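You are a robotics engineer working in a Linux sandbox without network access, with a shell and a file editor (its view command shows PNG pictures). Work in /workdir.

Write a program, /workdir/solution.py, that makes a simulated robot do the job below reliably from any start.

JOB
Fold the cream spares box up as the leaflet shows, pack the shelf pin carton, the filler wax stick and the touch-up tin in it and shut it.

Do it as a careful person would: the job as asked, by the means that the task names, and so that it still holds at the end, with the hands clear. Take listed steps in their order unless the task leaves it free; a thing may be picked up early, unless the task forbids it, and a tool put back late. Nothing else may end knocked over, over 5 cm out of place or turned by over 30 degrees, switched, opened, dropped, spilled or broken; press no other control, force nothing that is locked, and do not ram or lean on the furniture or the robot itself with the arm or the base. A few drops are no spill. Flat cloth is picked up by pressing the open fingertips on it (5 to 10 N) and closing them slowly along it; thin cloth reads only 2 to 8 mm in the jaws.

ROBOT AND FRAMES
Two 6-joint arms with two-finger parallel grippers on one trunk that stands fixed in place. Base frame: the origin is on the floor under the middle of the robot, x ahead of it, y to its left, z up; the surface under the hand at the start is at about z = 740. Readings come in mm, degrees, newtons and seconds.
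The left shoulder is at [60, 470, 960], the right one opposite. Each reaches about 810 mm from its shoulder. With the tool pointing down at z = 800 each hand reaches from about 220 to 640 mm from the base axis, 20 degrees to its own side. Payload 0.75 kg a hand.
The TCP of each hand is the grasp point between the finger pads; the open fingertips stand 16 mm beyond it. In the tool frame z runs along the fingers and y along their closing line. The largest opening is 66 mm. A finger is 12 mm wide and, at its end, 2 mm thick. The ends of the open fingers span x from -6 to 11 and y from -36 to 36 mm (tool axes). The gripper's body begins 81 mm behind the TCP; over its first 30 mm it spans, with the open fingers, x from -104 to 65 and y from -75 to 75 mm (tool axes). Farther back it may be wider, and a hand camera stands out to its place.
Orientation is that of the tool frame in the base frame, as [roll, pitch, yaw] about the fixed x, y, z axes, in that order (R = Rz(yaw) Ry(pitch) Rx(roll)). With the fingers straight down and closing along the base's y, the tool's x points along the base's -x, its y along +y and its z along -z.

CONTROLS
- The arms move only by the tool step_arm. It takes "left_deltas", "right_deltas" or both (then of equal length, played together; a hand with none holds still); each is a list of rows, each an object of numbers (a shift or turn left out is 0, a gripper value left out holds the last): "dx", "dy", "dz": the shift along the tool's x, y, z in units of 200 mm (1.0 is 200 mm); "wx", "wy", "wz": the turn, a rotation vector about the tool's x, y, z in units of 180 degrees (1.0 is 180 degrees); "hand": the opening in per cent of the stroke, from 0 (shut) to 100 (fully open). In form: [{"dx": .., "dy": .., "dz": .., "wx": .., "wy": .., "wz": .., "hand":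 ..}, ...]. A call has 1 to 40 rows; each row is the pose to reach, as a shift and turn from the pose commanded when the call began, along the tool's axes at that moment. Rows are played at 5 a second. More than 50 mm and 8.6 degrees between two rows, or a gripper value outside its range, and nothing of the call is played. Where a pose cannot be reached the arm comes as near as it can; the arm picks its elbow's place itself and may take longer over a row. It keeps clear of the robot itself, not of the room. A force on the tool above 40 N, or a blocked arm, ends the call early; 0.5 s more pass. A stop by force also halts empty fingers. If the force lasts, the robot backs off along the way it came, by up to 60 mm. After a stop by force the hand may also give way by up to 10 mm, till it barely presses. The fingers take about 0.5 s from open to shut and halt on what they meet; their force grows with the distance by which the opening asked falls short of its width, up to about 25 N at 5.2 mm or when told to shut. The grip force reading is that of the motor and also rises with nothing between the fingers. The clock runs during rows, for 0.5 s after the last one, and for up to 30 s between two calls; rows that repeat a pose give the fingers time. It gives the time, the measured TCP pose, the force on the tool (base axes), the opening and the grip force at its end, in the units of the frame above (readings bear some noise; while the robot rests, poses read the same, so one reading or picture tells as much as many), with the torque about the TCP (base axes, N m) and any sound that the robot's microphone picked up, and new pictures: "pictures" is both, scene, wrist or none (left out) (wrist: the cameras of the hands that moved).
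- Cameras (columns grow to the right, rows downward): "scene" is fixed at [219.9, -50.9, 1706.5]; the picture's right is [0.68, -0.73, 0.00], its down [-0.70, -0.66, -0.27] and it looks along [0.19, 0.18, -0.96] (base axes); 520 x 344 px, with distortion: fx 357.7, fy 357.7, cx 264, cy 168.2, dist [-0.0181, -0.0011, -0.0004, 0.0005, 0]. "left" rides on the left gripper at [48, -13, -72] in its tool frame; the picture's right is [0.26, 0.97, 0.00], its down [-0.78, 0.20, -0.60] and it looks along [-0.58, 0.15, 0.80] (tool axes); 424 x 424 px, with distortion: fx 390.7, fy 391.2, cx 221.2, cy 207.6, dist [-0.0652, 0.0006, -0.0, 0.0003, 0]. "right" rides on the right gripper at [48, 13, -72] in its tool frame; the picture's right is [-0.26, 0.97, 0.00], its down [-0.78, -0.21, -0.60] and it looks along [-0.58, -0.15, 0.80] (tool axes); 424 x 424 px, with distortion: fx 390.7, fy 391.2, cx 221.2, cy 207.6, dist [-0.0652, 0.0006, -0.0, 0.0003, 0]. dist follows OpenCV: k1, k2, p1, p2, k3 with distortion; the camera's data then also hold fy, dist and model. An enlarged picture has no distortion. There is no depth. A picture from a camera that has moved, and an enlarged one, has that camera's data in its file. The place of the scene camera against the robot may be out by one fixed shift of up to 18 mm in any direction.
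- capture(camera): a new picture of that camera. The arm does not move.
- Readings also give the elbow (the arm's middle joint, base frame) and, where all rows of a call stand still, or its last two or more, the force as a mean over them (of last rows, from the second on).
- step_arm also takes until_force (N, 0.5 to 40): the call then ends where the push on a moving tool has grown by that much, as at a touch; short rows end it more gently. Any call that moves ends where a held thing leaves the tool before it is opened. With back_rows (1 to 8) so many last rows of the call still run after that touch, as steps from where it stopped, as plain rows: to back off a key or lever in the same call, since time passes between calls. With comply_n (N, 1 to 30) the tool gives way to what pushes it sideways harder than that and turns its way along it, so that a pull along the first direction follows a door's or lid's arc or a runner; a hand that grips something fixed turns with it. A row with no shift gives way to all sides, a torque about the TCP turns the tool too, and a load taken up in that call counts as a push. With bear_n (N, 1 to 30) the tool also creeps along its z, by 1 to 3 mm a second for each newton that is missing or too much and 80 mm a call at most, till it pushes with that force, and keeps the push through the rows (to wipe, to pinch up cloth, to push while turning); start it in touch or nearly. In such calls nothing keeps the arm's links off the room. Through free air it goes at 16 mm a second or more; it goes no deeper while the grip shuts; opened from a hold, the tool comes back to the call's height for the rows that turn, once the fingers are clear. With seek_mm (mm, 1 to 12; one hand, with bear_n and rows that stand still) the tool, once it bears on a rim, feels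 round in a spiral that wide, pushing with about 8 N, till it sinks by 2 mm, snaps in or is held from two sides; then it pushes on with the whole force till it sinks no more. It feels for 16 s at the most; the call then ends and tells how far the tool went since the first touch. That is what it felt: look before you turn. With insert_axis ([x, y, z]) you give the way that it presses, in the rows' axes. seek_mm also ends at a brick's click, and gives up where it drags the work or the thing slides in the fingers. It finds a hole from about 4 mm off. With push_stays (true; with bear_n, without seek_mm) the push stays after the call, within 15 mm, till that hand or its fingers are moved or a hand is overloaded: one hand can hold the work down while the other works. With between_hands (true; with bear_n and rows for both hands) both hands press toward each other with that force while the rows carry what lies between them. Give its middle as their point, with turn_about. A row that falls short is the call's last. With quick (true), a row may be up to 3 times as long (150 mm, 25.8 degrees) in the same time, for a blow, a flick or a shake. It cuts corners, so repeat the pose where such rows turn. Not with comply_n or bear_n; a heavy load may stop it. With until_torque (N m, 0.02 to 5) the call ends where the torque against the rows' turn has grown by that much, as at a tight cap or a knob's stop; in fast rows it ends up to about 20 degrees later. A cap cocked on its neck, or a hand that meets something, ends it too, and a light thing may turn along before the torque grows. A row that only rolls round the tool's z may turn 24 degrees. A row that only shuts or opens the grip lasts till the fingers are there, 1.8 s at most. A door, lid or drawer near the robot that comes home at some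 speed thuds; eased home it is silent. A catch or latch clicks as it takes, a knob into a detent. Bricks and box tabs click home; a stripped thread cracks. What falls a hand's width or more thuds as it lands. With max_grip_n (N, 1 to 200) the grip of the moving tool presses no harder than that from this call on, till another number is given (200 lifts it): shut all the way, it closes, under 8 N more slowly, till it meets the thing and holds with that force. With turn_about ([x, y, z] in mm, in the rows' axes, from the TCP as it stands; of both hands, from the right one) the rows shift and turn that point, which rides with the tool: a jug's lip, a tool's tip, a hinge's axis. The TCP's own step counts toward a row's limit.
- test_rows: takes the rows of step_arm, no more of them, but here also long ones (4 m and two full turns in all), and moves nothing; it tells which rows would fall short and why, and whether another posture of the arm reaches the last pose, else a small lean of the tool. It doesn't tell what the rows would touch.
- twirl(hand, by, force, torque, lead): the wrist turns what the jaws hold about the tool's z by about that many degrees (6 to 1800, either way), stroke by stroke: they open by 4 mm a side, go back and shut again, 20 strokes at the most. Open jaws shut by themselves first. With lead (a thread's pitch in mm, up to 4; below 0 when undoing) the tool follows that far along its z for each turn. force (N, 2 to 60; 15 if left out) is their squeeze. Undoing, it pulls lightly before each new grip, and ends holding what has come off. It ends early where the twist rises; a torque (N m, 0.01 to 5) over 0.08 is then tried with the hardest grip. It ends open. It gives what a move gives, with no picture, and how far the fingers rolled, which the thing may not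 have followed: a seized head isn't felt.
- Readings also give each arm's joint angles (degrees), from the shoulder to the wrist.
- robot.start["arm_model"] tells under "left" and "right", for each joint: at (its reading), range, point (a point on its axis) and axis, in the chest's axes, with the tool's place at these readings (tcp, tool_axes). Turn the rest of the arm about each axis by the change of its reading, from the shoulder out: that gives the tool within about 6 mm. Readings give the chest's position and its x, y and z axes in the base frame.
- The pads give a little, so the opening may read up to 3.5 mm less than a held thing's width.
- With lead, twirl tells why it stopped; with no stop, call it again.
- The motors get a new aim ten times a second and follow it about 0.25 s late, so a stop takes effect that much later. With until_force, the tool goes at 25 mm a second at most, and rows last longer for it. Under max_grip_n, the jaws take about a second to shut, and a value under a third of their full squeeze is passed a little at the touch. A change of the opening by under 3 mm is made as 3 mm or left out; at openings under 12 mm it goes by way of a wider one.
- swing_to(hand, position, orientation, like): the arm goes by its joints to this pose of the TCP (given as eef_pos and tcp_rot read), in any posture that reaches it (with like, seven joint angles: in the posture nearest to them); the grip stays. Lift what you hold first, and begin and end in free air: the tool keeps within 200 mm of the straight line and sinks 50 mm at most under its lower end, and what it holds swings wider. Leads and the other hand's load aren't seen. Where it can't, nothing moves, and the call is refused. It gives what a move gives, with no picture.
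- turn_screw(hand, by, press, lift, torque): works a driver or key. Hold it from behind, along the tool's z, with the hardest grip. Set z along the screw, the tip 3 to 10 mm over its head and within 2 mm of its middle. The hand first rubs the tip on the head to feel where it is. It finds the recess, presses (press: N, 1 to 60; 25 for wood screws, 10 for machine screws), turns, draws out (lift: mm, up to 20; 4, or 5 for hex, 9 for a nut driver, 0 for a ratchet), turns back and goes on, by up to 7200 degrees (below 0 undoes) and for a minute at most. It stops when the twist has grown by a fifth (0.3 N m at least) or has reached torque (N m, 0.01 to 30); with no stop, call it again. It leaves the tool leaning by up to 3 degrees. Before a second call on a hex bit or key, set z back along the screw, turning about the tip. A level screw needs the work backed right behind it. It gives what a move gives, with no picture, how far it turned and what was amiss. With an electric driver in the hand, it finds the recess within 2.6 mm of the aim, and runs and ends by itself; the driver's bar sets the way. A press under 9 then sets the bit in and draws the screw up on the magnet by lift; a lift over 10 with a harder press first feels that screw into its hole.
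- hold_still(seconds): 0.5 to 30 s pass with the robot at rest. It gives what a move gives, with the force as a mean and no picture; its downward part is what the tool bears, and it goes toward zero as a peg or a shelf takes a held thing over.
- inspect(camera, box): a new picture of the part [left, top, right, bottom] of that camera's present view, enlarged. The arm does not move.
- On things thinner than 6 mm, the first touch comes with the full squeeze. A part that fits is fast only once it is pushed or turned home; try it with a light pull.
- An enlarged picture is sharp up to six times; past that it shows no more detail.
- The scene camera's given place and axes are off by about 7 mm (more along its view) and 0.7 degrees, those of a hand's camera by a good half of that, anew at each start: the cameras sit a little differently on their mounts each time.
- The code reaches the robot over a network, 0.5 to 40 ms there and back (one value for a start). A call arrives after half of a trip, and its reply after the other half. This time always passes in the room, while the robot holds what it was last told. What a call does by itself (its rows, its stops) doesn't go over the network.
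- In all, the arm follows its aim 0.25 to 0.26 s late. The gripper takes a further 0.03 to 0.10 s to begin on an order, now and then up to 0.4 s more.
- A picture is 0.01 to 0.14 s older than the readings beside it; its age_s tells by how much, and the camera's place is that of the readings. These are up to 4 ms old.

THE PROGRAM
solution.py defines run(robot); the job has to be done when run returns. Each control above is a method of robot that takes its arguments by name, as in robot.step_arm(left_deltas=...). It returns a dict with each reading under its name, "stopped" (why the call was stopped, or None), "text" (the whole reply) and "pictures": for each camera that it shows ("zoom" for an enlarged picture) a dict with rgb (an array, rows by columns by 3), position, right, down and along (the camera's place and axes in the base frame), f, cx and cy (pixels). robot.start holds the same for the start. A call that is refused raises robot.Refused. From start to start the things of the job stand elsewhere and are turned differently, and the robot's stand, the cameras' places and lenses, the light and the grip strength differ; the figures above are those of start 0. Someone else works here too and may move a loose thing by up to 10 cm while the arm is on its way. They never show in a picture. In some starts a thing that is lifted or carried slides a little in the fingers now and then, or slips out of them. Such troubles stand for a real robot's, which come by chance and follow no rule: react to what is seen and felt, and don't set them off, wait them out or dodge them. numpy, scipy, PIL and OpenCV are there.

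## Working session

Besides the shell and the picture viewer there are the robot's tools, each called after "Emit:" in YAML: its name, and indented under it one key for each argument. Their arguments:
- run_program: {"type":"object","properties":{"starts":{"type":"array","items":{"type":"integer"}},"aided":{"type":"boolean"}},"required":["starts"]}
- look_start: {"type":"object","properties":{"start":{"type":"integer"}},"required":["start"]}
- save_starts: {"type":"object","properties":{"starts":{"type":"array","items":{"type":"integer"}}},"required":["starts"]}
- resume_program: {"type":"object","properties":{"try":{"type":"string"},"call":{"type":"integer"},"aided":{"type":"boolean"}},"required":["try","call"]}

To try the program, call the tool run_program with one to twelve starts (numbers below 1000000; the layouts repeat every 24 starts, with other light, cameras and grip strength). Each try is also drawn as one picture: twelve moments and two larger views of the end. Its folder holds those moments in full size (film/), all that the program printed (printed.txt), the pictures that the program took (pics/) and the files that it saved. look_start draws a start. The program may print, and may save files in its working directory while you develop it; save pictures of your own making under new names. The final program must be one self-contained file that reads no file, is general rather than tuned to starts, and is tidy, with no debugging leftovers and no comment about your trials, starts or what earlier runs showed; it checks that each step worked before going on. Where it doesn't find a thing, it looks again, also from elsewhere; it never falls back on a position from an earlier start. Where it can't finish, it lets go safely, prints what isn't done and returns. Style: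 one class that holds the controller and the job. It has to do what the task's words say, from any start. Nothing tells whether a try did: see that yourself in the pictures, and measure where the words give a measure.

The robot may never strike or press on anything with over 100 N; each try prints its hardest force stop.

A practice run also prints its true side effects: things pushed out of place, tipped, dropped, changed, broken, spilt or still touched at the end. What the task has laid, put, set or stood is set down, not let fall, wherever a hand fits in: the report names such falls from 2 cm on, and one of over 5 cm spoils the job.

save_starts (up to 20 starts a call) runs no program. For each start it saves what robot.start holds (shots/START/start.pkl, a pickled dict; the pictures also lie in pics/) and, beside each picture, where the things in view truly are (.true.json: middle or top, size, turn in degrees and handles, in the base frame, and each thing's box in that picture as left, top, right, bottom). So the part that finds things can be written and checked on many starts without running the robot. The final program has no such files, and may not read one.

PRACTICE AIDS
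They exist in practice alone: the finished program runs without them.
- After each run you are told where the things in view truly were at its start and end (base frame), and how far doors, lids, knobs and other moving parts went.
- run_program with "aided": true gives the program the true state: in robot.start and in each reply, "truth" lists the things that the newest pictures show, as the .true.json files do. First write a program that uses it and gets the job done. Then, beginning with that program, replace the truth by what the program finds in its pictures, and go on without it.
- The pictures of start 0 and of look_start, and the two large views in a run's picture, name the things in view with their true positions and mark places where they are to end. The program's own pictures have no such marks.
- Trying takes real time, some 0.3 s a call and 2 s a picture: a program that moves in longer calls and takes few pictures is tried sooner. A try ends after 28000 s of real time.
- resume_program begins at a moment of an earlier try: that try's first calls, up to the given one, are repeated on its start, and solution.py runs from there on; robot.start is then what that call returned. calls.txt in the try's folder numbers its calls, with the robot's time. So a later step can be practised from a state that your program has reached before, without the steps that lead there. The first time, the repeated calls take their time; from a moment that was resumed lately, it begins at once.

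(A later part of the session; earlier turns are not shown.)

```bash
cd /workdir && cat dev/core.py
```

```text
import cv2
import numpy as np
from scipy.ndimage import map_coordinates
from scipy.optimize import least_squares
from scipy.spatial.transform import Rotation

inv = np.linalg.inv
norm = np.linalg.norm
SIDE = {"left": -1, "right": 1}
TABLE = 740.0
CARD = 2.8
X, Y, Z = np.eye(3)


def vec(*values):
    return np.array(values, float)


def unit(v):
    return np.asarray(v, float) / norm(v)


def turn(axis, degrees):
    x, y, z = unit(axis)
    k = np.array([[0, -z, y], [z, 0, -x], [-y, x, 0]])
    a = np.radians(degrees)
    return np.eye(3) + np.sin(a) * k + (1 - np.cos(a)) * k @ k


def rotvec(matrix):
    return Rotation.from_matrix(matrix).as_rotvec(degrees=True)


def axes(z, x):
    """The rotation with this z axis whose x axis lies nearest to x."""
    z = unit(z)
    x = unit(np.asarray(x, float) - z * np.dot(x, z))
    return np.c_[x, np.cross(z, x), z]


def pose(position=(0, 0, 0), rotation=np.eye(3)):
    t = np.eye(4)
    t[:3, :3], t[:3, 3] = rotation, position
    return t


def apply(t, points):
    return np.asarray(points, float) @ t[:3, :3].T + t[:3, 3]


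def nudge(t, step):
    """t shifted (mm) and turned (degrees) in its own axes."""
    return t @ pose(step[:3], Rotation.from_rotvec(step[3:], degrees=True).as_matrix())


def blend(a, b, share):
    spin = Rotation.from_rotvec(share * rotvec(a[:3, :3].T @ b[:3, :3]), degrees=True)
    return pose(a[:3, 3] + share * (b[:3, 3] - a[:3, 3]), a[:3, :3] @ spin.as_matrix())


# ---- arm
TIP = pose((2.95, 0, 16.5))
FLANGE = np.array([[0, 0, 1], [0, 1, 0], [-1, 0, 0.0]])
UPPER, FORE, HAND = vec(59.55, 0, 300), 300.0, 199.7
JOINT_LOW = vec(-175, -104, 2, -175, -105, -175)
JOINT_HIGH = vec(175, 70, 178, 175, 126, 175)
SAG = vec(0, 0.16, 0.18, 0.9, 0.55, 0)
STICTION = vec(0.24, 0.1, 0.16, 0.12, 0.14, 0.33)
LOAD_STICTION = vec(0, 0.095, 0.085, 0, 0, 0)
SOFTNESS = vec(0.67, 0.235, 0.225, 0.8, 0.62, 4.0)


def shoulder(hand):
    return vec(60, -470 * SIDE[hand], 960)


def linkage(hand, joints):
    """The TCP's pose, and a point and the axis of each joint."""
    g = SIDE[hand]
    s = shoulder(hand)
    r1 = turn(Z, g * joints[0])
    r2 = r1 @ turn(Y, joints[1])
    r3 = r2 @ turn(Y, joints[2] - 90)
    r4 = r3 @ turn(X, g * joints[3])
    r5 = r4 @ turn(Y, joints[4])
    r6 = r5 @ turn(X, g * joints[5])
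    elbow = s + r2 @ UPPER
    wrist = elbow + FORE * r3[:, 0]
    return (pose(wrist + HAND * r6[:, 0], r6 @ FLANGE),
            np.array([s, s, elbow, wrist, wrist, wrist]),
            np.array([g * Z, r1[:, 1], r1[:, 1], g * r3[:, 0], r4[:, 1], g * r5[:, 0]]))


def forward(hand, joints):
    return linkage(hand, joints)[0]


def stretch(hand, tcp):
    return norm(tcp[:3, 3] - HAND * tcp[:3, 2] - shoulder(hand))


def solve(hand, tcp, near=None):
    """Joint angles for a TCP pose: the wrist posture nearest to near, else bent forward."""
    g = SIDE[hand]
    w = tcp[:3, 3] - HAND * tcp[:3, 2] - shoulder(hand)
    upper, crank = norm(UPPER), np.arctan2(UPPER[0], UPPER[2])
    bend = np.arccos(np.clip((w @ w - upper ** 2 - FORE ** 2) / (2 * upper * FORE), -1, 1))
    lean = np.arctan2(norm(w[:2]), w[2]) - np.arctan2(FORE * np.sin(bend), upper + FORE * np.cos(bend))
    q1, q2, q3 = np.degrees([np.arctan2(w[1], w[0]), lean - crank, bend + crank])
    m = (turn(Z, q1) @ turn(Y, q2 + q3 - 90)).T @ tcp[:3, :3] @ FLANGE.T
    options = [np.r_[g * q1, q2, q3, np.degrees([g * np.arctan2(f * m[1, 0], -f * m[2, 0]),
                                                 f * np.arccos(np.clip(m[0, 0], -1, 1)),
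                                                 g * np.arctan2(f * m[0, 1], f * m[0, 2])])] for f in (1, -1)]
    if near is None:
        return options[0]
    return min(options, key=lambda q: norm((q - near + 180) % 360 - 180))


def weight_torque(hand, joints):
    """The torque that the arm's own weight puts on each joint."""
    tcp, points, joint_axes = linkage(hand, joints)
    torque = np.zeros(6)
    for mass, centre, count in ((0.75, apply(tcp, (-12, 0, -125)), 6), (0.75, (points[2] + points[3]) / 2, 3),
                                (0.8, 0.3 * points[1] + 0.7 * points[2], 2)):
        torque[:count] += (joint_axes * np.cross(centre - points, -9.81e-3 * mass * Z)).sum(1)[:count]
    return torque


# ---- blank
HALF_OUTLINE = [
    (5.5, -106), (9, -109.5), (10.7, -115), (91, -115), (91, -113.3), (115.5, -111.5), (140.3, -97.5), (140.3, -61),
    (136.5, -57.5), (136.5, -55.6), (155.5, -55.6), (155.5, -51.6), (220.7, -48.4), (220.7, -38.7), (223.7, -37),
    (223.7, -19.7), (220.7, -18), (220.7, 18), (223.7, 19.7), (223.7, 37), (220.7, 38.7), (220.7, 48.4), (155.5, 51.6),
    (155.5, 55.6), (136.5, 55.6), (136.5, 57.5), (140.3, 61), (140.3, 97.5), (115.5, 111.5), (91, 113.3), (91, 119.5),
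    (100, 123.5), (108, 129.5), (116.5, 138), (125, 149), (134.4, 162.5), (134.4, 195.3), (83, 213.5), (83, 220.3),
    (77.8, 220.3), (77.8, 253), (76.5, 261), (71.5, 269), (64, 273.8), (56, 275.2)]
OUTLINE = np.array(HALF_OUTLINE + [(-u, v) for u, v in HALF_OUTLINE[::-1]])
SLOTS = [np.array([(u - 2.3, v - 11.3), (u - 2.3, v + 11.3), (u + 2.3, v + 11.3), (u + 2.3, v - 11.3)])
         for u in (-87, 87) for v in (-28.3, 28.3)]


def edge_samples(polygons, height, step=3.0):
    """Rows of (point, tangent, direction toward the dark side) along the polygons' longer edges."""
    rows = []
    for polygon in polygons:
        for a, b in zip(polygon, np.roll(polygon, -1, 0)):
            length = norm(b - a)
            if length < 7 or abs(a[0]) > 222:
                continue
            t = (b - a) / length
            count = max(int((length - 2) / step), 1)
            for s in 1.5 + (np.arange(count) + 0.5) / count * (length - 3):
                rows.append([[*(a + s * t), height], [*t, 0], [t[1], -t[0], 0]])
    return np.array(rows)


BLANK_EDGES = edge_samples([OUTLINE] + SLOTS, CARD)


def finger_corner(opening, finger, depth, across, outer):
    """A point on one of a finger's four long edges, depth mm behind its end, in the tool frame."""
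    return vec(2.95 + across * (5.1 + 0.264 * depth),
               finger * (opening / 2 + 0.16 + (1.1 + 0.225 * depth if outer else 0.052 * depth)), 16.5 - depth)


def finger_edges(opening):
    rows = []
    for finger in (-1, 1):
        for across, outer, dark in ((-1, False, X), (1, True, -finger * Y)):
            for depth in np.linspace(2, 22, 8):
                point = finger_corner(opening, finger, depth, across, outer)
                rows.append([point, unit(finger_corner(opening, finger, 0, across, outer) - point), dark])
        rows += [[finger_corner(opening, finger, 0, across, False), X, -Z] for across in np.linspace(-0.7, 0.7, 5)]
    return np.array(rows)


# ---- pictures
def camera_pose(picture):
    return pose(picture["position"], axes(picture["along"], picture["right"]))


def project(picture, camera, points):
    local = apply(inv(camera), points)
    depth = np.maximum(local[..., 2], 1.0)
    x, y = local[..., 0] / depth, local[..., 1] / depth
    if "dist" in picture:
        k1, k2, p1, p2, _ = picture["dist"]
        r = np.minimum(x * x + y * y, 1.5)
        gain = 1 + k1 * r + k2 * r * r
        xy, xx, yy = np.clip([x * y, x * x, y * y], -1.5, 1.5)
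        x, y = x * gain + 2 * p1 * xy + p2 * (r + 2 * xx), y * gain + p1 * (r + 2 * yy) + 2 * p2 * xy
    return np.stack([picture["f"] * x + picture["cx"], picture.get("fy", picture["f"]) * y + picture["cy"]], -1)


def sample(image, pixels, **options):
    return map_coordinates(image, [pixels[..., 1], pixels[..., 0]], **{"order": 1, "mode": "nearest", **options})


def grey(picture, blur=0.8):
    return cv2.GaussianBlur(picture["rgb"][..., 1].astype(np.float32), (0, 0), blur)


def split_level(values):
    """Otsu's threshold, and the contrast between its two classes."""
    level, _ = cv2.threshold(values.astype(np.uint8).reshape(-1, 1), 0, 255, cv2.THRESH_OTSU)
    bright = values > level + 1
    if bright.all() or not bright.any():
        return level, 0.0
    return level, values[bright].mean() - values[~bright].mean()


def find_edges(picture, image, camera, edges, reach, least, hidden=None):
    """For each edge sample: the nearest strong bright-to-dark step, its normal and whether there is one."""
    at = project(picture, camera, edges[:, 0])
    along = project(picture, camera, edges[:, 0] + 0.2 * edges[:, 1]) - at
    normal = np.c_[-along[:, 1], along[:, 0]] / (norm(along, axis=1)[:, None] + 1e-9)
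    normal *= np.sign(((project(picture, camera, edges[:, 0] + 0.2 * edges[:, 2]) - at) * normal).sum(1))[:, None]
    offsets = np.arange(-reach - 1.5, reach + 1.51, 0.5)
    lines = at[:, None] + offsets[None, :, None] * normal[:, None]
    values = sample(image, lines)
    drop, offsets = values[:, :-2] - values[:, 2:], offsets[1:-1]
    hidden = np.zeros(image.shape, np.uint8) if hidden is None else hidden.astype(np.uint8)
    usable = np.where(sample(hidden, lines, order=0, mode="constant", cval=1)[:, 1:-1] > 0, 0, drop)
    row = np.arange(len(edges))
    k = np.clip((usable * (1 - 0.5 * abs(offsets) / (reach + 1))).argmax(1), 2, len(offsets) - 3)
    k += np.stack([drop[row, k - 1], drop[row, k], drop[row, k + 1]], 1).argmax(1) - 1
    a, b, c = drop[row, k - 1], drop[row, k], drop[row, k + 1]
    shift = offsets[k] + 0.5 * np.clip(0.5 * (a - c) / (a - 2 * b + c - 1e-6), -1, 1)
    inside = (at > 3).all(1) & (at < np.array(image.shape[::-1]) - 4).all(1)
    return at + shift[:, None] * normal, normal, inside & (usable[row, k] > least) & (b >= a) & (b >= c)


def refine_camera(picture, camera, edges, hidden, reaches):
    """Camera pose fitted to the edges, its information matrix, and how many and what share of them agree."""
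    image = grey(picture)
    _, contrast = split_level(image[~hidden])
    information, error = np.zeros((6, 6)), np.zeros(0)
    for reach in reaches:
        target, normal, ok = find_edges(picture, image, camera, edges, reach, 0.12 * contrast, hidden)
        if ok.sum() < 20:
            return camera, information, 0, 0.0

        def misfit(c):
            return ((project(picture, c, edges[ok, 0]) - target[ok]) * normal[ok]).sum(1)

        for i in range(4):
            error = misfit(camera)
            slope = np.stack([(misfit(nudge(camera, 0.01 * e)) - error) / 0.01 for e in np.eye(6)], 1)
            weight = 1 / (1 + (error / max(reach / (3 + 2 * i), 0.4)) ** 2)
            information = slope.T @ (slope * weight[:, None])
            camera = nudge(camera, -np.linalg.solve(information + 0.02 * np.eye(6), slope.T @ (weight * error)))
    return camera, information, int((abs(error) < 1).sum()), float((abs(error) < 1).mean())


def aim_camera(picture, camera, hidden):
    """The camera turned so that the flat blank's shape covers what is bright in the picture."""
    image = grey(picture)
    level, _ = split_level(image[~hidden])
    seen = np.where(hidden, 0, np.where(image > level, 1, -1)).astype(np.float32)
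    seen = cv2.resize(seen, None, fx=0.25, fy=0.25, interpolation=cv2.INTER_AREA)
    margin, best = 24, -np.inf
    outline = edge_samples([OUTLINE], CARD)[:, 0]
    for _ in range(2):
        for rolled in [nudge(camera, vec(0, 0, 0, 0, 0, roll)) for roll in (-6, -3, 0, 3, 6)]:
            shape = -np.ones(np.add(seen.shape, 2 * margin), np.float32)
            pixels = np.clip(project(picture, rolled, outline) / 4 + margin, -2000, 2000)
            cv2.fillPoly(shape, [pixels.round().astype(np.int32)], 1)
            _, score, _, at = cv2.minMaxLoc(cv2.matchTemplate(shape, seen, cv2.TM_CCORR))
            if score > best:
                pan, tilt = np.degrees(4 * (np.array(at) - margin) / picture["f"])
                best, camera = score, nudge(rolled, vec(0, 0, 0, -tilt, pan, 0))
    return camera


def top_view(picture, camera, frame, low, high, step):
    """The picture laid out on the xy plane of frame: rows run along its y, columns along its x."""
    x, y = np.meshgrid(np.arange(low[0], high[0], step), np.arange(low[1], high[1], step))
    pixels = project(picture, camera, apply(frame, np.stack([x, y, 0 * x], -1))).astype(np.float32)
    return cv2.remap(picture["rgb"], pixels[..., 0], pixels[..., 1], cv2.INTER_LINEAR)


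class Failed(Exception):
    """A step of the job did not work."""


class Core:
    def __init__(self, robot):
        self.robot = robot
        self.readings = robot.start
        self.aim = {hand: self.read_tcp(hand) for hand in SIDE}
        self.offset = {hand: np.zeros(6) for hand in SIDE}
        self.goal = {hand: self.aim[hand] @ TIP for hand in SIDE}
        self.drag = {hand: np.zeros(6) for hand in SIDE}
        self.push = {hand: np.zeros(3) for hand in SIDE}
        self.grip = {hand: 66.0 for hand in SIDE}
        self.mount = {}
        self.scene_fix = np.eye(4)
        self.box = np.eye(4)

    def log(self, *a):
        pass

    # ---- readings
    def call(self, control, **arguments):
        reply = getattr(self.robot, control)(**arguments)
        if "left_eef_pos" in reply:
            self.readings = reply
        return reply

    def read_tcp(self, hand):
        rotation = Rotation.from_euler("xyz", self.readings[hand + "_tcp_rot"], degrees=True)
        return pose(self.readings[hand + "_eef_pos"], rotation.as_matrix())

    def joints(self, hand):
        return solve(hand, self.read_tcp(hand), np.delete(self.readings[hand + "_joint angles"], 2))

    def tcp(self, hand):
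        return forward(hand, self.joints(hand) + self.offset[hand])

    def tip(self, hand):
        """Where the fingertips truly are, in the box's frame."""
        return inv(self.box) @ self.tcp(hand) @ TIP

    def opening(self, hand):
        return self.readings[hand + "_gripper_width"]

    def look(self, camera, window=None):
        if window is None:
            return self.call("capture", camera=camera)["pictures"][camera]
        return self.call("inspect", camera=camera, box=[int(v) for v in window])["pictures"]["zoom"]

    # ---- motion
    def swing(self, hand, tip):
        """By the joints to a fingertip pose in the base frame."""
        joints = solve(hand, tip @ inv(TIP))
        aim = forward(hand, joints - self.offset[hand] - SAG * weight_torque(hand, joints))
        self.call("swing_to", hand=hand, position=aim[:3, 3].tolist(), like=np.insert(joints, 2, 0).tolist(),
                  orientation=Rotation.from_matrix(aim[:3, :3]).as_euler("xyz", degrees=True).tolist())
        self.aim[hand], self.goal[hand], self.drag[hand] = aim, tip, np.zeros(6)

    def park_pose(self, hand):
        return pose((330, -430 * SIDE[hand], 980), axes(-Z, -X))

    # ---- finding the blank
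    def find_blank(self):
        picture = self.look("scene")
        camera = self.scene_fix @ camera_pose(picture)
        step, low, high, half = 4.0, vec(-200, -700), vec(950, 700), 80
        view = top_view(picture, camera, pose((0, 0, TABLE + CARD)), low, high, step)[..., 1].astype(np.float32)
        best = -np.inf
        for yaw in range(-180, 180, 3):
            shape = np.zeros((2 * half + 1, 2 * half + 1), np.float32)
            cv2.fillPoly(shape, [(OUTLINE @ turn(Z, yaw)[:2, :2].T / step + half).round().astype(np.int32)], 1)
            rim = cv2.dilate(shape, np.ones((9, 9))) - shape
            band = shape - cv2.erode(shape, np.ones((9, 9)))
            _, score, _, at = cv2.minMaxLoc(cv2.matchTemplate(view, band / band.sum() - rim / rim.sum(), cv2.TM_CCORR))
            if score > best:
                best, self.box = score, pose((*(low + step * (np.array(at) + half)), TABLE), turn(Z, yaw))
        self.log("blank", best, self.box[:3, 3], rotvec(self.box[:3, :3]))
        return picture

    def survey_poses(self, hand):
        """Fingertip poses from which this hand's camera sees the blank from well-spread directions."""
        g = SIDE[hand]
        for heading, roll, pitch, u, v, distance in ((5, -18, 0, 30, 40, 330), (10, 20, 12, 60, 20, 250),
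                                                     (55, 0, -20, 50, 30, 340), (70, -28, 12, 50, 60, 260),
                                                     (95, 28, 10, 50, 30, 330), (135, 0, 0, 40, 60, 280)):
            for ease in np.linspace(1, 0, 6):
                rotation = turn(Z, g * heading) @ turn(X, g * roll * ease) @ turn(Y, -pitch * ease) @ axes(-Z, -X)
                camera = pose(rotation=rotation) @ inv(TIP) @ self.mount[hand]
                target = apply(self.box, (g * (u + 90 * (1 - ease)), v, 0))
                tip = pose(target - distance * camera[:3, 2] - camera[:3, 3], rotation)
                tip[0, 3] = np.clip(tip[0, 3], 250, 540)
                tip[2, 3] = max(tip[2, 3], TABLE + 90)
                joints = solve(hand, tip @ inv(TIP))
                if 230 < stretch(hand, tip @ inv(TIP)) < 585 and 20 < joints[4] < 120 and abs(joints[5]) < 170:
                    yield tip
                    break

    def calibrate(self):
        """Finds the joints' offsets, the cameras' mounts and the blank's place from pictures of the blank."""
        views, brightest = [], {}
        for hand in SIDE:
            shots = []
            for tip in list(self.survey_poses(hand)):
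                try:
                    self.swing(hand, tip)
                except self.robot.Refused:
                    continue
                shots.append((self.joints(hand), self.look(hand)))
            self.swing(hand, self.park_pose(hand))
            image = np.max([grey(picture) for _, picture in shots], 0)
            level, _ = split_level(np.concatenate([grey(picture) for _, picture in shots]))
            hidden = cv2.dilate((image < 0.6 * level).astype(np.uint8), np.ones((9, 9))) > 0
            brightest[hand] = shots[0][1], image
            for joints, picture in shots:
                camera = aim_camera(picture, inv(self.box) @ camera_pose(picture), hidden)
                camera, information, count, share = refine_camera(picture, camera, BLANK_EDGES, hidden,
                                                                  (30, 20, 12, 8, 5, 3, 3))
                self.log(hand, joints, count, share)
                if count > 100 and share > 0.85:
                    spread = inv(information + 1e-6 * np.eye(6)) + np.diag([0.3, 0.3, 0.3, 0.06, 0.06, 0.06]) ** 2
                    views.append((hand, joints, camera, np.linalg.cholesky(inv(spread)).T))
        box, mounts, fingers = self.box, dict(self.mount), {}
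        edges = finger_edges(66)

        def adopt(x):
            self.box = nudge(box, vec(x[24], x[25], x[27], 0, 0, x[26]))
            for i, hand in enumerate(SIDE):
                self.offset[hand] = x[12 * i:12 * i + 6].copy()
                self.mount[hand] = nudge(mounts[hand], x[12 * i + 6:12 * i + 12])

        def misfit(x):
            adopt(x)
            errors = [x / np.r_[np.tile([1.5, 0.5, 0.7, 3, 3, 3, 6, 6, 8, 0.4, 0.4, 0.4], 2), 30, 30, 5, 1.0]]
            for hand, joints, camera, weight in views:
                gap = inv(self.box @ camera) @ forward(hand, joints + self.offset[hand]) @ self.mount[hand]
                errors.append(weight @ np.r_[gap[:3, 3], rotvec(gap[:3, :3])])
            for hand, (target, normal, ok) in fingers.items():
                seen = project(brightest[hand][0], self.mount[hand], edges[:, 0])
                errors.append(((seen - target) * normal).sum(1)[ok] / 1.5)
            return np.concatenate(errors)

        fit = least_squares(misfit, np.zeros(28), loss="soft_l1", f_scale=2)
        for reach in (14, 4):
            adopt(fit.x)
            for hand, (picture, image) in brightest.items():
                fingers[hand] = find_edges(picture, image, self.mount[hand], edges, reach, 10)
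            fit = least_squares(misfit, fit.x, loss="soft_l1", f_scale=2)
            self.log("cal", fit.cost, fit.x, [f[2].sum() for f in fingers.values()])
        adopt(fit.x)

    def survey(self):
        for hand in SIDE:
            self.mount[hand] = inv(self.read_tcp(hand)) @ camera_pose(self.robot.start["pictures"][hand])
        for hand in SIDE:
            self.swing(hand, self.park_pose(hand))
        picture = self.find_blank()
        rough = inv(self.box) @ camera_pose(picture)
        self.calibrate()
        corners = project(picture, rough, BLANK_EDGES[:, 0])
        zoom = self.look("scene", np.r_[np.maximum(corners.min(0) - 8, 0),
                                        np.minimum(corners.max(0) + 8, picture["rgb"].shape[1::-1])])
        self.scene_zoom, self.scene_rough, self.scene_picture = zoom, rough, picture
        self.scene_fix = self.box @ rough @ inv(camera_pose(picture))
```

```bash
cd /workdir && cat dev/model.py dev/motion.py dev/harness.py dev/aided.py solution.py
```

```text
from core import *


def flap(parent, hinge, heading, outline):
    """A panel: its parent, its frame when flat (x away from the crease, z inward) and its outline in that frame."""
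    frame = pose((*hinge, CARD / 2), turn(Z, heading))
    corners = apply(inv(frame), [(u, v, CARD / 2) for u, v in outline])
    return parent, frame, corners if cv2.contourArea(corners[:, :2].astype(np.float32), True) > 0 else corners[::-1]


def mirrored(half):
    return half + [(-u, v) for u, v in half[::-1]]


def build_panels():
    panels = {
        "base": flap(None, (0, 0), 0, mirrored([(93.3, -54), (93.3, 54)])),
        "front wall": flap("base", (0, -54), -90, mirrored([(5.5, -106), (10.7, -115), (89.9, -115), (89.9, -54)])),
        "back wall": flap("base", (0, 54), 90, mirrored([(89.9, 54), (89.9, 115)])),
        "lid": flap("back wall", (0, 115), 90, mirrored([(82, 115), (82, 219.4)])),
        "tuck flap": flap("lid", (0, 219.4), 90,
                          mirrored([(77.8, 219.4), (77.8, 253), (76.5, 261), (71.5, 269), (64, 273.8), (56, 275.2)]))}
    ear = [(89.9, 57.5), (136.5, 57.5), (140.3, 61), (140.3, 97.5), (115.5, 111.5), (89.9, 113.3)]
    wing = [(82, 117), (91, 119.5), (100, 123.5), (108, 129.5), (116.5, 138), (125, 149), (134.4, 162.5),
            (134.4, 195.3), (82, 213.8)]
    for side, g in SIDE.items():
        for name, parent, hinge, outline in (
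                ("front ear", "front wall", (89.9, -54), [(u, -v) for u, v in ear]),
                ("back ear", "back wall", (89.9, 54), ear),
                ("lid wing", "lid", (82, 179), wing),
                ("outer wall", "base", (93.3, 0), [(93.3, -55.6), (154.25, -55.6), (154.25, 55.6), (93.3, 55.6)]),
                ("wall top", side + " outer wall", (154.25, 0),
                 [(154.25, -51.6), (161.15, -51.4), (161.15, 51.4), (154.25, 51.6)]),
                ("inner wall", side + " wall top", (161.15, 0),
                 [(161.15, -51.4), (220.7, -48.4), (220.7, 48.4), (161.15, 51.4)])):
            panels[f"{side} {name}"] = flap(parent, (g * hinge[0], hinge[1]), 90 - 90 * g,
                                            [(g * u, v) for u, v in outline])
    return panels


PANELS = build_panels()


def panel_pose(name, angles):
    """A panel's frame in the box's frame, with the creases bent by these angles."""
    parent, flat, _ = PANELS[name]
    if parent is None:
        return flat
    return panel_pose(parent, angles) @ inv(PANELS[parent][1]) @ flat @ pose(rotation=turn(-Y, angles.get(name, 0)))


def panel_length(name):
    return PANELS[name][2][:, 0].max()


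def within(outline, points):
    """Which points lie inside the polygon, seen along z."""
    a, b, p = outline[:, None, :2], np.roll(outline, -1, 0)[:, None, :2], points[None, :, :2]
    spans = (a[..., 1] > p[..., 1]) != (b[..., 1] > p[..., 1])
    crossing = a[..., 0] + (p[..., 1] - a[..., 1]) * (b[..., 0] - a[..., 0]) / (b[..., 1] - a[..., 1] + 1e-9)
    return (spans & (p[..., 0] < crossing)).sum(0) % 2 == 1


def finger_points(opening, depths=(0, 1, 2, 3)):
    """Points on the edges of both fingers at these depths behind their ends, from the fingertips' frame."""
    return np.array([finger_corner(opening + 1.0 * outer, finger, depth, across, outer) - TIP[:3, 3]
                     for finger in (-1, 1) for across in (-1, 1) for outer in (0, 1) for depth in depths])


def touch(edge, rotation, overlap=8.0, face=-1, opening=0.0):
    """The fingertip pose that meets a panel's outer (-1) or inner (1) face, reaching overlap mm past its edge."""
    points = finger_points(opening, (0, overlap))
    local = points @ rotation.T @ edge[:3, :3]
    gap = face * local[:, 2]
    out = np.average(local[:, 0] + points[:, 2], weights=np.exp(gap.min() - gap)) + overlap
    return pose(apply(edge, (-out, 0, face * (CARD / 2 - gap.min()))), rotation)


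def rim(name, along=0.0, angles=None):
    """The frame of a point on a panel's free edge, as a function of its crease's angle."""
    return lambda angle: panel_pose(name, {**(angles or {}), name: angle}) @ pose((panel_length(name), along, 0))


def standing(place, rotation, opening=0.0):
    """The fingertip pose whose lowest point is as high as place."""
    return pose(place - Z * (finger_points(opening) @ rotation[2]).min(), rotation)


def crease_force(name, angle, lever):
    """About how hard a flap pushes back, lever mm from its crease, while it is being folded."""
    outline = PANELS[name][2]
    return np.ptp(outline[outline[:, 0] < 1, 1]) * (1.3 * np.tanh(angle / 10) + 0.005 * angle) / lever


def side_angles(side, outer, rolled):
    """A side's three creases, with the two at its top sharing the angle rolled."""
    return {side + " outer wall": outer, side + " wall top": rolled / 2, side + " inner wall": rolled / 2}


TRAY = {"front wall": 89, "back wall": 89,
        **{f"{side} {name}": 90 for side in SIDE for name in ("front ear", "back ear", "outer wall", "wall top", "inner wall")}}
import re
from core import *


def point(heading, elevation, roll=0.0):
    """Tool axes: fingers pointing along heading (degrees from u) and down by elevation; at roll 0 the camera is underneath."""
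    return turn(Z, heading) @ turn(Y, elevation - 90) @ axes(-Z, -X) @ turn(Z, roll)


def lean(hand, heading, elevation, roll=0.0):
    """Tool axes as point gives them for the left hand, mirrored for the right."""
    return point(heading, elevation, roll) if hand == "left" else point(180 - heading, elevation, -roll)


def delta(step, opening):
    values = np.r_[step[:3, 3] / 200, rotvec(step[:3, :3]) / 180, np.clip(opening / 0.66, 0, 100)]
    return dict(zip(("dx", "dy", "dz", "wx", "wy", "wz", "hand"), values.tolist()))


class Motion(Core):
    def aims(self, hand, path):
        """For each row of a path, the TCP pose to command so that the soft joints end up there."""
        joints = solve(hand, self.goal[hand] @ inv(TIP), self.joints(hand) + self.offset[hand])
        drag = self.drag[hand]
        for tip, push, _ in path:
            before, joints = joints, solve(hand, tip @ inv(TIP), joints)
            weight = weight_torque(hand, joints)
            stiction = STICTION + LOAD_STICTION * abs(weight)
            drag = np.clip(drag + 4 * (joints - before), -stiction, stiction)
            _, points, joint_axes = linkage(hand, joints)
            load = (joint_axes * np.cross(tip[:3, 3] - points, push / 1000)).sum(1)
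            yield forward(hand, joints - self.offset[hand] - SAG * weight + drag + SOFTNESS * load), drag

    def play(self, paths, **options):
        """Plays rows of (fingertip pose, push, opening) in the base frame."""
        count, first = max(len(path) for path in paths.values()), 0
        while first < count:
            parts = {hand: [path[min(i, len(path) - 1)] for i in range(first, min(first + 40, count))]
                     for hand, path in paths.items()}
            aims = {hand: list(self.aims(hand, part)) for hand, part in parts.items()}
            reply = self.call("step_arm", **options, **{
                hand + "_deltas": [delta(inv(self.aim[hand]) @ aim, row[2]) for (aim, _), row in zip(aims[hand], part)]
                for hand, part in parts.items()})
            stop = reply["stopped"] or ("a pose was out of reach" if "out of reach" in reply["text"] else "")
            stop_row = re.search(r"row (\d+)", stop)
            played = int(stop_row[1]) if stop_row else min(40, count - first)
            for hand, part in parts.items():
                self.goal[hand], self.push[hand], self.grip[hand] = part[played - 1]
                self.aim[hand], self.drag[hand] = aims[hand][played - 1]
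                if stop:
                    self.aim[hand] = self.read_tcp(hand)
            if stop and "left the tool" not in stop:
                for hand in paths:
                    self.goal[hand], self.push[hand] = self.tcp(hand) @ TIP, 0 * Z
                raise Failed(stop)
            first += played

    def line(self, hand, *waypoints, speed=150.0, grip=None, push=None):
        """Rows through waypoints in the box's frame; grip and push hold one value for all or one for each."""
        rows = [(self.goal[hand], self.push[hand], self.grip[hand] if grip is None or np.ndim(grip) else grip)]
        pushes = np.broadcast_to(rows[0][1] if push is None else np.array(push) @ self.box[:3, :3].T, (len(waypoints), 3))
        grips = np.broadcast_to(rows[0][2] if grip is None else grip, len(waypoints))
        for waypoint, force, opening in zip(waypoints, pushes, grips):
            (a, pushed, opened), b = rows[-1], self.box @ waypoint
            count = max(5 * norm(b[:3, 3] - a[:3, 3]) / speed, norm(rotvec(a[:3, :3].T @ b[:3, :3])) / 7,
                        norm(force - pushed) / 2.5, 1)
            for share in np.linspace(0, 1, int(np.ceil(count - 1e-6)) + 1)[1:]:
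                rows.append((blend(a, b, share), pushed + share * (force - pushed), opened + share * (opening - opened)))
        return rows[1:]

    def move(self, hand, *waypoints, speed=150.0, grip=None, push=None, **options):
        return self.play({hand: self.line(hand, *waypoints, speed=speed, grip=grip, push=push)}, **options)

    def at(self, hand):
        return inv(self.box) @ self.goal[hand]

    def shift(self, hand, step=(0, 0, 0), **options):
        return self.move(hand, pose(step) @ self.at(hand), **options)

    def wait(self, seconds):
        self.call("hold_still", seconds=seconds)
import pickle, time, os, glob, traceback
import numpy as np
from lib import true_box
from core import *
SHORT={'back wall':'BW','front wall':'FW','left back ear':'LBE','left front ear':'LFE','right back ear':'RBE','right front ear':'RFE','left inner wall':'LI','right inner wall':'RI','left wall top':'LT','right wall top':'RT','left outer wall':'LO','right outer wall':'RO','lid':'LID','tuck flap':'TUCK','left lid wing':'LW','right lid wing':'RW'}
class Harness:
    """Mixin: logging, checkpoints."""
    def __init__(s,robot):
        s._f=open('log.txt','w'); s._t0=time.time(); s._rec=[]; s._moves=[]; s.n=0; s._truth=robot.start.get('truth')
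        super().__init__(robot)
        s.resumed=None
        if robot.start.get('clock',0)>0:
            key=s._key(robot.start); fs=sorted(glob.glob(f'/workdir/runs/*/ck_*_{key}.pkl'))
            if not fs:
                st=os.getcwd().split('_start')[-1].split('_')[0]
                al=glob.glob(f'/workdir/runs/*_start{st}*/ck_*.pkl'); fs=sorted(al,key=lambda f:(-round(abs(float(f.split('_')[-2])-robot.start['clock']),0),f))
            s.__dict__.update(pickle.load(open(fs[-1],'rb'))); s.resumed=fs[-1].split('/')[-1].split('_')[2]; s.log('resumed',fs[-1],key)
    def _key(s,r): return f"{r['clock']:.1f}_{round(r['left_eef_pos'][0])}"
    def log(s,*a):
        np.set_printoptions(precision=1,suppress=True,linewidth=250)
        print(f"[{s.n} {s.readings.get('clock',0):.0f}s]",*[round(float(x),2) if isinstance(x,(float,np.floating)) else x for x in a],file=s._f,flush=True)
    def call(s,control,**k):
        try: r=super().call(control,**k)
        except s.robot.Refused as e: s.n+=1; s.log('REFUSED',control,e); raise
        s.n+=1
        if r.get('stopped'): s.log('STOPPED',r['stopped'])
        ex=[l for l in r['text'].split('\n') if not l.startswith(('left_','right_','chest','clock','taken')) and 'times; it has' not in l and 'joints allow' not in l]
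        if ex: s.log('  text:',ex)
        if r.get('truth'): s._truth=r['truth']
        for c,p in (r.get('pictures') or {}).items():
            s._rec.append(dict(n=s.n,cam=k.get('camera',c),pic=p,truth=r.get('truth'),read={a:b for a,b in s.readings.items() if a not in('pictures','text','truth','arm_model')},box=s.box.copy(),offset=dict(s.offset),mount=dict(s.mount),scene_fix=s.scene_fix.copy(),tag=getattr(s,'tag',None)))
        return r
    def play(s,paths,**k):
        a0=s.full_angles(); start={h:(s.goal[h],0,s.grip[h]) for h in SIDE}
        try: return super().play(paths,**k)
        finally: s._moves.append(dict(n=s.n,box=s.box.copy(),paths={h:[start[h]]+list(paths.get(h,[])) for h in SIDE},a0=a0,a1=s.full_angles(),joints={h:s.joints(h) for h in SIDE},aim=dict(s.aim),read={a:b for a,b in s.readings.items() if a not in('pictures','truth','arm_model')}))
    def full_angles(s): return {x['name'][17:]:x['now'] for x in s._truth or [] if 'now' in x}
    def truth(s,tag=''):
        t=s._truth
        if not t: return
        ang={SHORT[x['name'][17:]]:x['now'] for x in t if 'now' in x}
        b=[x for x in t if x['name']=='cream spares box']; D=None
        if b:
            TB=true_box(t,all(abs(a)<2 for a in ang.values()))
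            if not hasattr(s,'gauge'): s.gauge=s.box@inv(TB)
            D=inv(s.box)@s.gauge@TB; s.true_box=s.gauge@TB
        s.log('TRUTH',tag,' '.join(f'{k}={v:.0f}' for k,v in sorted(ang.items()) if abs(v)>.5),*([] if D is None else ['| box err',D[:2,3],rotvec(D[:3,:3])[2],'tilt',b[0]['tilt'],'z',b[0]['centre'][2]]))
        return ang
    def ang(s): return {SHORT[x['name'][17:]]:x['now'] for x in s._truth if 'now' in x}
    def state(s,tag,*hands):
        for h in hands or SIDE:
            T=s.tip(h); G=inv(s.box)@s.goal[h]
            s.log(tag,h[0],'tip',T[:3,3],'err',T[:3,3]-G[:3,3],'rot',rotvec(T[:3,:3]@G[:3,:3].T),'F',s.box[:3,:3].T@s.readings[h+'_force'],'w',s.opening(h))
    def checkpoint(s,name):
        r=s.call('hold_still',seconds=0.5)
        pickle.dump({k:v for k,v in s.__dict__.items() if not k.startswith('_') and k not in('robot','readings')},open(f'ck_{s.n}_{name}_{s._key(r)}.pkl','wb')); s.log('CHECKPOINT',name,s.n)
    def main(s,f):
        try: f()
        except Exception as e: s.log(traceback.format_exc(limit=-3) if not isinstance(e,Failed) else 'FAILED '+str(e)+' '+str([f'{x.name}:{x.lineno}' for x in traceback.extract_tb(e.__traceback__)]))
        pickle.dump(s._rec,open('rec.pkl','wb')); pickle.dump(s._moves,open('moves.pkl','wb')); s.log('real time',time.time()-s._t0)
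from harness import *
from fold import *
class Aided(Harness):
    def locate(s): s.truth('locate'); s.box=s.true_box.copy()
    def angle(s,name):
        a=s.known; k=SHORT[name]
        return a[k]+(a[k[0]+'T']+a[k[0]+'O'] if k in('LI','RI') else 0)
    def truth(s,tag=''):
        s.known={**getattr(s,'known',{}),**s.ang()}; return super().truth(tag)
import sys,os; sys.path.insert(0,'/workdir/dev')
from aided import *
class J(Aided,Fold):
    def go(s):
        s.shut_lid(); s.look('scene'); s.truth('final')
def run(robot):
    j=J(robot); j.main(j.go)
```

```bash
cd /workdir && cat dev/fold.py
```

```text
from motion import *
from model import *

OTHER = {"left": "right", "right": "left"}


class Fold(Motion):
    def travel(self, hand, tip):
        """The fingertips go straight to a pose in the base frame while the wrist turns as its joints allow."""
        start = self.goal[hand]
        a, b = solve(hand, start @ inv(TIP)), solve(hand, tip @ inv(TIP))
        count = int(max(norm(b[3:] - a[3:]) / 20, 1)) + 2
        way = [pose(start[:3, 3] + s * (tip - start)[:3, 3], forward(hand, a + s * (b - a))[:3, :3])
               for s in np.linspace(0, 1, count)[1:]]
        self.move(hand, *[inv(self.box) @ t for t in way], speed=220)

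    def hover(self, hand, tip, height=110):
        """Rises, then goes to a place above this pose."""
        now = self.at(hand)
        if now[2, 3] < height - 5:
            self.shift(hand, (height - now[2, 3]) * Z)
        self.travel(hand, self.box @ pose((*tip[:2, 3], height), tip[:3, :3]))

    def withdraw(self, hand, height=100):
        now = self.at(hand)
        self.move(hand, now, pose(max(height - now[2, 3], 0) * Z) @ now, push=0 * Z)
        self.travel(hand, self.park_pose(hand))

    def press(self, hand, place, rotation, force=18.0, height=110):
        """Holds the card down with the shut fingertips."""
        tip = standing(place, rotation)
        self.hover(hand, tip, height)
        self.move(hand, pose(10 * Z) @ tip, grip=0)
        self.move(hand, tip, tip, speed=20, push=[0 * Z, -force * Z])

    def unpress(self, hand):
        self.move(hand, self.at(hand), pose(10 * Z) @ self.at(hand), push=0 * Z, speed=40)

    def drag_to(self, x, spot):
        """Slides the blank under both hands till it lies square, x mm ahead of the robot."""
        target = pose((x, 0, self.box[2, 3]), turn(Z, -90))
        tips = {}
        for hand, g in SIDE.items():
            rotation = self.box[:3, :3].T @ target[:3, :3] @ lean(hand, 20, 60)
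            self.press(hand, vec(g * spot[0], spot[1], CARD), rotation, 12)
            tips[hand] = self.at(hand)
        gap = inv(self.box) @ target
        count = int(max(norm(apply(gap, tip[:3, 3]) - tip[:3, 3]) for tip in tips.values()) / 12) + 2
        paths = {}
        for hand, tip in tips.items():
            way = [pose(apply(blend(np.eye(4), gap, s), tip[:3, 3]), tip[:3, :3]) for s in np.linspace(0, 1, count)]
            pull = 5 * unit(way[-1][:3, 3] - way[-2][:3, 3])
            paths[hand] = self.line(hand, *way, way[-1], push=pull - 12 * Z)
        self.play(paths)
        self.play({hand: self.line(hand, self.at(hand), pose(15 * Z) @ self.at(hand), push=0 * Z) for hand in SIDE})
        self.box = target

    def pry(self, hand, name, edge, rotation, top, force):
        """Raises a flat flap by friction on its edge; edge(angle) is the frame of that edge, x outward."""
        points = finger_points(22) @ rotation.T
        points = points[points[:, 2] < points[:, 2].min() + 1]
        ahead = points @ edge(0)[:3, 0]
        contact = points[ahead < ahead.min() + 0.3].mean(0)
        contact[2] = points[:, 2].min() + CARD / 2

        def place(angle, out, up=0.0):
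            return pose(apply(edge(angle), (out, 0, 0)) - contact + up * Z, rotation)

        def push(angle, share=1.0):
            return edge(angle)[:3, :3] @ vec(-force, 0, share * crease_force(name, angle, panel_length(name)))

        self.move(hand, place(0, 10, 25), place(0, 8, 7), grip=22)
        self.move(hand, place(0, 5, 1), place(0, 3), speed=15)
        sink = np.clip(self.tip(hand)[2, 3] - place(0, 3)[2, 3], -0.5, 2.5)
        self.move(hand, place(0, -1.5, -sink), speed=12)
        holder = OTHER[hand]
        hold = self.push[holder] @ self.box[:3, :3]
        self.play({hand: self.line(hand, self.at(hand), push=push(0) - 1.5 * Z),
                   holder: self.line(holder, self.at(holder), push=hold - 0.45 * push(0))})
        self.log("pry", sink, self.tip(hand)[:3, 3] - place(0, 0)[:3, 3])
        angles = np.r_[1.5, 3, 4.5, 6, np.linspace(8, top, int(top / 6) + 1)]
        self.move(hand, *[place(a, -1.5) for a in angles], push=list(map(push, angles)))
        self.truth("pried")
        self.state("pry", hand)
        self.wait(6)
        angles = top * np.linspace(1, 0.45, 5)
        self.move(hand, *[place(a, -1.5) for a in angles], push=[push(a, 2 * a / top - 1) for a in angles])
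        self.play({hand: self.line(hand, place(angles[-1], 0), place(angles[-1], 10), push=0 * Z, speed=40),
                   holder: self.line(holder, self.at(holder), push=hold)})

    def sweep(self, hand, name, edge, rotation, start, top, dwell=8.0, overlap=10, effort=1.0):
        """Folds a raised flap on to top with the shut fingertips, holds it there and lets it spring back."""
        lever = (panel_length(name) - overlap + 1) / effort

        def place(angle, out=0.0):
            tip = touch(edge(angle) @ pose(out * X), rotation(angle), overlap)
            tip[2, 3] = max(tip[2, 3], standing(Z, rotation(angle))[2, 3])
            return tip

        def force(angle, share=1.0):
            return edge(angle)[:3, :3] @ vec(-3 if angle < 50 else 0, 0, crease_force(name, angle, lever)) * share

        self.move(hand, place(start - 6, 18), grip=0)
        self.move(hand, place(start - 6), place(start), speed=50)
        angles = np.linspace(start, top, int((top - start) / 9) + 1)
        self.move(hand, *map(place, angles), push=[force(a) for a in angles])
        self.truth("top")
        self.state("top", hand)
        self.wait(dwell)
        angles = np.linspace(top, 0.45 * top, int(top / 20) + 1)
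        self.move(hand, *map(place, angles), push=[force(a, max(2 * a / top - 1.3, 0)) for a in angles])
        self.truth("sprung")

    def raise_flap(self, hand, name, edge, rotation, tops, force):
        self.hover(hand, pose(edge(0)[:3, 3], rotation), 80)
        self.locate()
        for top in tops * 3:
            self.pry(hand, name, edge, rotation, top, force)
            self.locate()
            if self.angle(name) > 8:
                return
        raise Failed(f"the {name} would not lift")

    def crease_back_ear(self, hand):
        name, holder = hand + " back ear", OTHER[hand]
        edge = rim(name, 25 * SIDE[hand])
        self.press(holder, vec(30 * SIDE[holder], 80, CARD), lean(holder, 55, 60))
        self.raise_flap(hand, name, edge, lean(hand, 0, 76, -90), [45], 11)
        self.sweep(hand, name, edge, lambda a: lean(hand, 0, 60, -90), self.angle(name), 170)
        self.withdraw(hand)
        self.withdraw(holder)

    def ear_grip(self, wall, lag):
        ear = panel_pose("right back ear", {"back wall": wall, "right back ear": 90})
        return pose(apply(ear, (36, 27, 0)), turn(X, wall - lag) @ axes(-Z, -Y))

    def take_back_ear(self, lag):
        start = self.angle("back wall")
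        tip = self.ear_grip(start, lag)
        self.hover("right", tip, 100)
        self.move("right", pose(30 * Z) @ tip, grip=36)
        self.move("right", tip, speed=60)
        self.state("ear", "right")
        self.shift("right", grip=0)
        return start

    def lift_back_wall(self, top, lag):
        """Stands the back wall up by its right ear, and keeps hold of it."""
        start = self.take_back_ear(lag)
        self.move("right", *[self.ear_grip(a, lag) for a in np.linspace(start, top, int((top - start) / 6) + 1)], push=-9 * Z)
        self.truth("raised")
        self.state("raised", "right")

    def carry_box(self, hand, x):
        target = pose((x, 0, self.box[2, 3]), turn(Z, -90))
        self.move(hand, inv(self.box) @ target @ self.at(hand), speed=80)
        self.box = target
        self.state("carried", hand)
        self.truth("carried")
        self.shift(hand, grip=30)

    def crease_back_wall(self, x):
        self.press("left", vec(-45, 10, CARD), lean("left", 45, 60))
        self.locate()
        self.lift_back_wall(72, 30)
        self.wait(5)
        self.move("right", *[self.ear_grip(a, 30) for a in (64, 56, 48, 40)], push=0 * Z)
        self.withdraw("left")
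        self.carry_box("right", x)

    def crease_front_wall(self):
        edge = rim("front wall", -65)
        self.press("right", vec(-48, 0, CARD), lean("right", -20, 52, -28), 22)
        self.raise_flap("left", "front wall", edge, point(90, 73, 90), [11, 50], 12)
        self.unpress("right")
        self.press("right", vec(-20, 22, CARD), lean("right", -16, 67, -48), 22, 30)
        self.locate()
        first, last = pose(rotation=point(90, 72, 90)), pose(rotation=turn(Y, -45) @ point(90, 93, 89))
        self.sweep("left", "front wall", edge, lambda a: blend(first, last, np.interp(a, (40, 120), (0, 1)))[:3, :3],
                   self.angle("front wall"), 146)

    def crease_front_ear(self, hand):
        name, holder = hand + " front ear", OTHER[hand]
        edge = rim(name, -20 * SIDE[hand], {"front wall": 86})

        def rotation(angle):
            return turn(np.cross(edge(angle)[:3, 2], Z), 22) @ lean(hand, 45, 90)

        self.press(holder, vec(125 * SIDE[holder], 0, CARD), lean(holder, 10, 55))
        self.locate()
        self.hover(hand, touch(edge(-35), rotation(-30)), 90)
        self.sweep(hand, name, edge, rotation, -28, 158)
        self.right_front_wall(hand)
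        self.withdraw(hand)
        self.withdraw(holder)

    def right_front_wall(self, hand):
        """Pushes the front wall upright."""
        edge, rotation = rim("front wall", 60 * SIDE[hand]), turn(X, 20) @ lean(hand, 45, 90)
        self.hover(hand, touch(edge(65), rotation), 80)
        self.move(hand, touch(edge(65), rotation), touch(edge(90), rotation), speed=50, push=[0 * Y, 2 * Y])
        self.truth("righted")
        self.move(hand, touch(edge(75), rotation), push=0 * Y)

    def crease_side(self, hand):
        name, holder = hand + " inner wall", OTHER[hand]

        def edge(outer, rolled):
            return pose(-5 * Y) @ panel_pose(name, side_angles(hand, outer, rolled)) @ pose(panel_length(name) * X)

        self.press(holder, vec(32 * SIDE[holder], -6, CARD), lean(holder, 30, 71, 75))
        self.raise_flap(hand, name, lambda a: edge(0, a), lean(hand, 0, 78, -90), [45], 11)
        self.sweep(hand, name, lambda a: edge(np.clip(a - 30, 0, 90), a - np.clip(a - 30, 0, 90)),
                   lambda a: lean(hand, 0, np.interp(a, (40, 100), (55, 42)), -90), self.angle(name), 135, overlap=20, effort=0.4)

    def roll_side(self, hand):
        """One fingertip rolls the inner wall over the ears while the other backs the outer wall; then they pinch."""
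        name, g = hand + " inner wall", SIDE[hand]
        tips, grips, pushes = [], [], []
        for angle in np.r_[np.arange(70, 180, 10), np.arange(180, 241, 6)]:
            outer = min(angle - 30, 90)
            wall = panel_pose(name, side_angles(hand, outer, angle - outer))
            rotation = turn(X, 10) @ lean(hand, 0, np.interp(angle, (190, 240), (78, 90)), 90)
            contact = apply(wall, (40, 0, -CARD / 2)) - 9 * Y
            grips.append(min(94.7 - g * contact[0] + np.interp(angle, (120, 165, 185), (60, 14, 0)), 62))
            tips.append(pose(contact + grips[-1] / 2 * rotation[:, 1] * np.sign(g * rotation[0, 1]), rotation))
            pushes.append(wall[:3, 2] * np.interp(angle, (80, 150), (0, 2.5)))
        self.shift(hand, 30 * g * X)
        self.travel(hand, self.box @ pose(35 * g * X) @ tips[0])
        self.locate()
        self.move(hand, pose(15 * g * X) @ tips[0], tips[0], grip=62)
        self.move(hand, *tips, grip=grips, push=pushes)
        self.truth("roll")
        self.state("roll", hand)

        def straddle(opening):
            return pose((g * (94.7 - opening / 2), -5, 9), rotation)

        self.move(hand, straddle(34), grip=[34], push=0 * Z, speed=40)
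        self.truth("low")
        self.state("low", hand)
        self.move(hand, *map(straddle, (28, 22, 16, 10, 10)), grip=[28, 22, 15, 6, 0])
        self.truth("pinched")
        self.state("pinched", hand)
        for f in (14,20,27):
            self.shift(hand, push=-f * Z)
            self.truth("down")
            self.state("down", hand)
        self.shift(hand, push=0 * Z)
        self.shift(hand, grip=30)
        self.truth("released")

    def seat_side(self, hand):
        for v in (-22, 0):
            self.press(hand, vec(SIDE[hand] * 88, v, 64.5), turn(X, 10) @ lean(hand, 15, 90), 12, 85)
            self.truth("seat")
            self.state("seat", hand)
            self.shift(hand, push=-25 * Z)
            self.truth("seated")
            self.state("seat", hand)
            self.unpress(hand)

    def hold_front_wall(self, hand):
        tip = pose((15 * SIDE[hand], -54, 11), lean(hand, 90, 90, 90))
        self.hover(hand, pose(-25 * Y) @ tip, 80)
        self.move(hand, pose((0, -25, 45)) @ tip, pose((0, -25, 10)) @ tip, grip=66)
        self.move(hand, tip, speed=60)
        self.shift(hand, grip=0)
        self.shift(hand, push=-12 * Z)

    def leave_front_wall(self, hand):
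        self.shift(hand, push=0 * Z)
        self.shift(hand, grip=66)
        self.shift(hand, (0, -25, 5))
        self.withdraw(hand, 80)

    def crease_tuck(self):
        def grip(angle, out=0.0):
            flap = panel_pose("tuck flap", {**TRAY, "tuck flap": angle})
            return flap @ pose((29, 54 + out, 0), turn(Z, -15) @ axes(-Y, X))

        self.travel("left", self.box @ grip(0, 100))
        self.move("left", grip(0, 40), grip(0), grip=60, speed=80)
        self.shift("left", grip=0)
        self.truth("tuck gripped")
        self.move("left", *map(grip, np.linspace(0, 112, 17)))
        self.truth("tuck top")
        self.state("tuck top", "left")
        self.wait(8)
        self.move("left", *map(grip, np.linspace(112, 64, 8)))
        self.move("left", grip(64), grip(64), grip(64, 100), grip=25)
        self.truth("tuck")

    def crease_wing(self, hand):
        """One fingertip folds the wing over while the other backs the lid."""
        name, rotation = hand + " lid wing", lean(hand, 0, 28)

        def rows(angles):
            points = [apply(panel_pose(name, {**TRAY, name: a}), (41, 0, -CARD / 2)) for a in angles]
            grips = [np.clip(56.5 - p[1] + np.interp(a, (75, 110), (18, 0)), 0, 62) for a, p in zip(angles, points)]
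            return [pose((p[0], p[1] + g / 2, 114), rotation) for p, g in zip(points, grips)], grips

        tips, grips = rows(np.linspace(0, 153, 18))
        self.travel(hand, self.box @ pose((50 * SIDE[hand], 25, 0)) @ tips[0])
        self.move(hand, pose(25 * Y) @ tips[0], grip=grips[0])
        for a, b in ((0, 5), (5, 9), (9, 13), (13, 18)):
            self.move(hand, *tips[a:b], grip=grips[a:b])
            self.truth("wing")
            self.state("wing", hand)
        self.wait(8)
        tips, grips = rows(np.linspace(145, 75, 8))
        self.move(hand, *tips, grip=grips)
        self.shift(hand, 70 * SIDE[hand] * X)
        self.truth("wing done")

    def shut_lid(self):
        """The open fingers straddle the lid's front edge and bend the tuck flap in while they lower the lid."""
        tips, grips, pushes = [], [], []
        for lid, tuck in [(0, a) for a in range(55, 105, 8)] + [(a, 114) for a in range(4, 77, 4)]:
            angles = {**TRAY, "lid": lid, "tuck flap": tuck}
            top, flap = panel_pose("lid", angles), panel_pose("tuck flap", angles)
            rotation = point(90, np.interp(lid, (0, 48, 76), (72, 86, 58)), 90)
            across = rotation[:, 1] * np.sign(rotation[1, 1])
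            contact = apply(flap, (32, 20, -CARD / 2))
            span = (apply(top, (0, 0, -CARD / 2)) - contact) @ top[:3, 2] / (across @ top[:3, 2])
            grips.append(span + np.interp(lid, (0, 12), (10, 0)))
            tips.append(pose(contact + grips[-1] / 2 * across, rotation))
            pushes.append(np.interp(tuck, (60, 110), (0, 4)) * flap[:3, 2] + np.interp(lid, (0, 20), (0, 5)) * top[:3, 2])
        self.press("right", vec(90.5, 0, 64), lean("right", 0, 45, -90), 22, 85)
        self.locate()
        self.state("holder", "right")
        self.travel("left", self.box @ pose((-200, -60, 215), tips[0][:3, :3]))
        self.move("left", pose(25 * Z) @ tips[0], grip=grips[0])
        for a, b in ((0, 7), (7, 13), (13, 19), (19, 23), (23, 26)):
            self.move("left", *tips[a:b], grip=grips[a:b], push=pushes[a:b])
            self.truth("lid")
            self.state("lid", "left")
        heel = contact + grips[-1] * across
        way = [pose(heel - s * 8 * Z, point(90, 58 + 32 * s, 90)) for s in np.linspace(0, 1, 5)[1:]]
        self.move("left", *[t @ pose(-grips[-1] / 2 * across @ rotation) for t in way], push=-6 * Z)
        self.truth("tipped")
        self.state("tipped", "left")
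        self.shift("left", 40 * Z, push=0 * Z)
        self.truth("let go")
        self.locate()
        if self.angle("tuck flap") < 80:
            raise Failed("lid")
        rotation = point(90, 80, 90)
        self.move("left", pose((-20, -35, 105), rotation), grip=0)
        self.move("left", pose((-20, -35, 63), rotation), speed=40, push=-8 * Z)
        self.truth("pressed")
        self.state("pressed", "left")
        self.shift("left", push=-14 * Z)
        self.wait(10)
        self.truth("pressed")
        self.state("pressed", "left")
        self.withdraw("left")
        self.withdraw("right")
        self.wait(10)
        self.truth("end")
```

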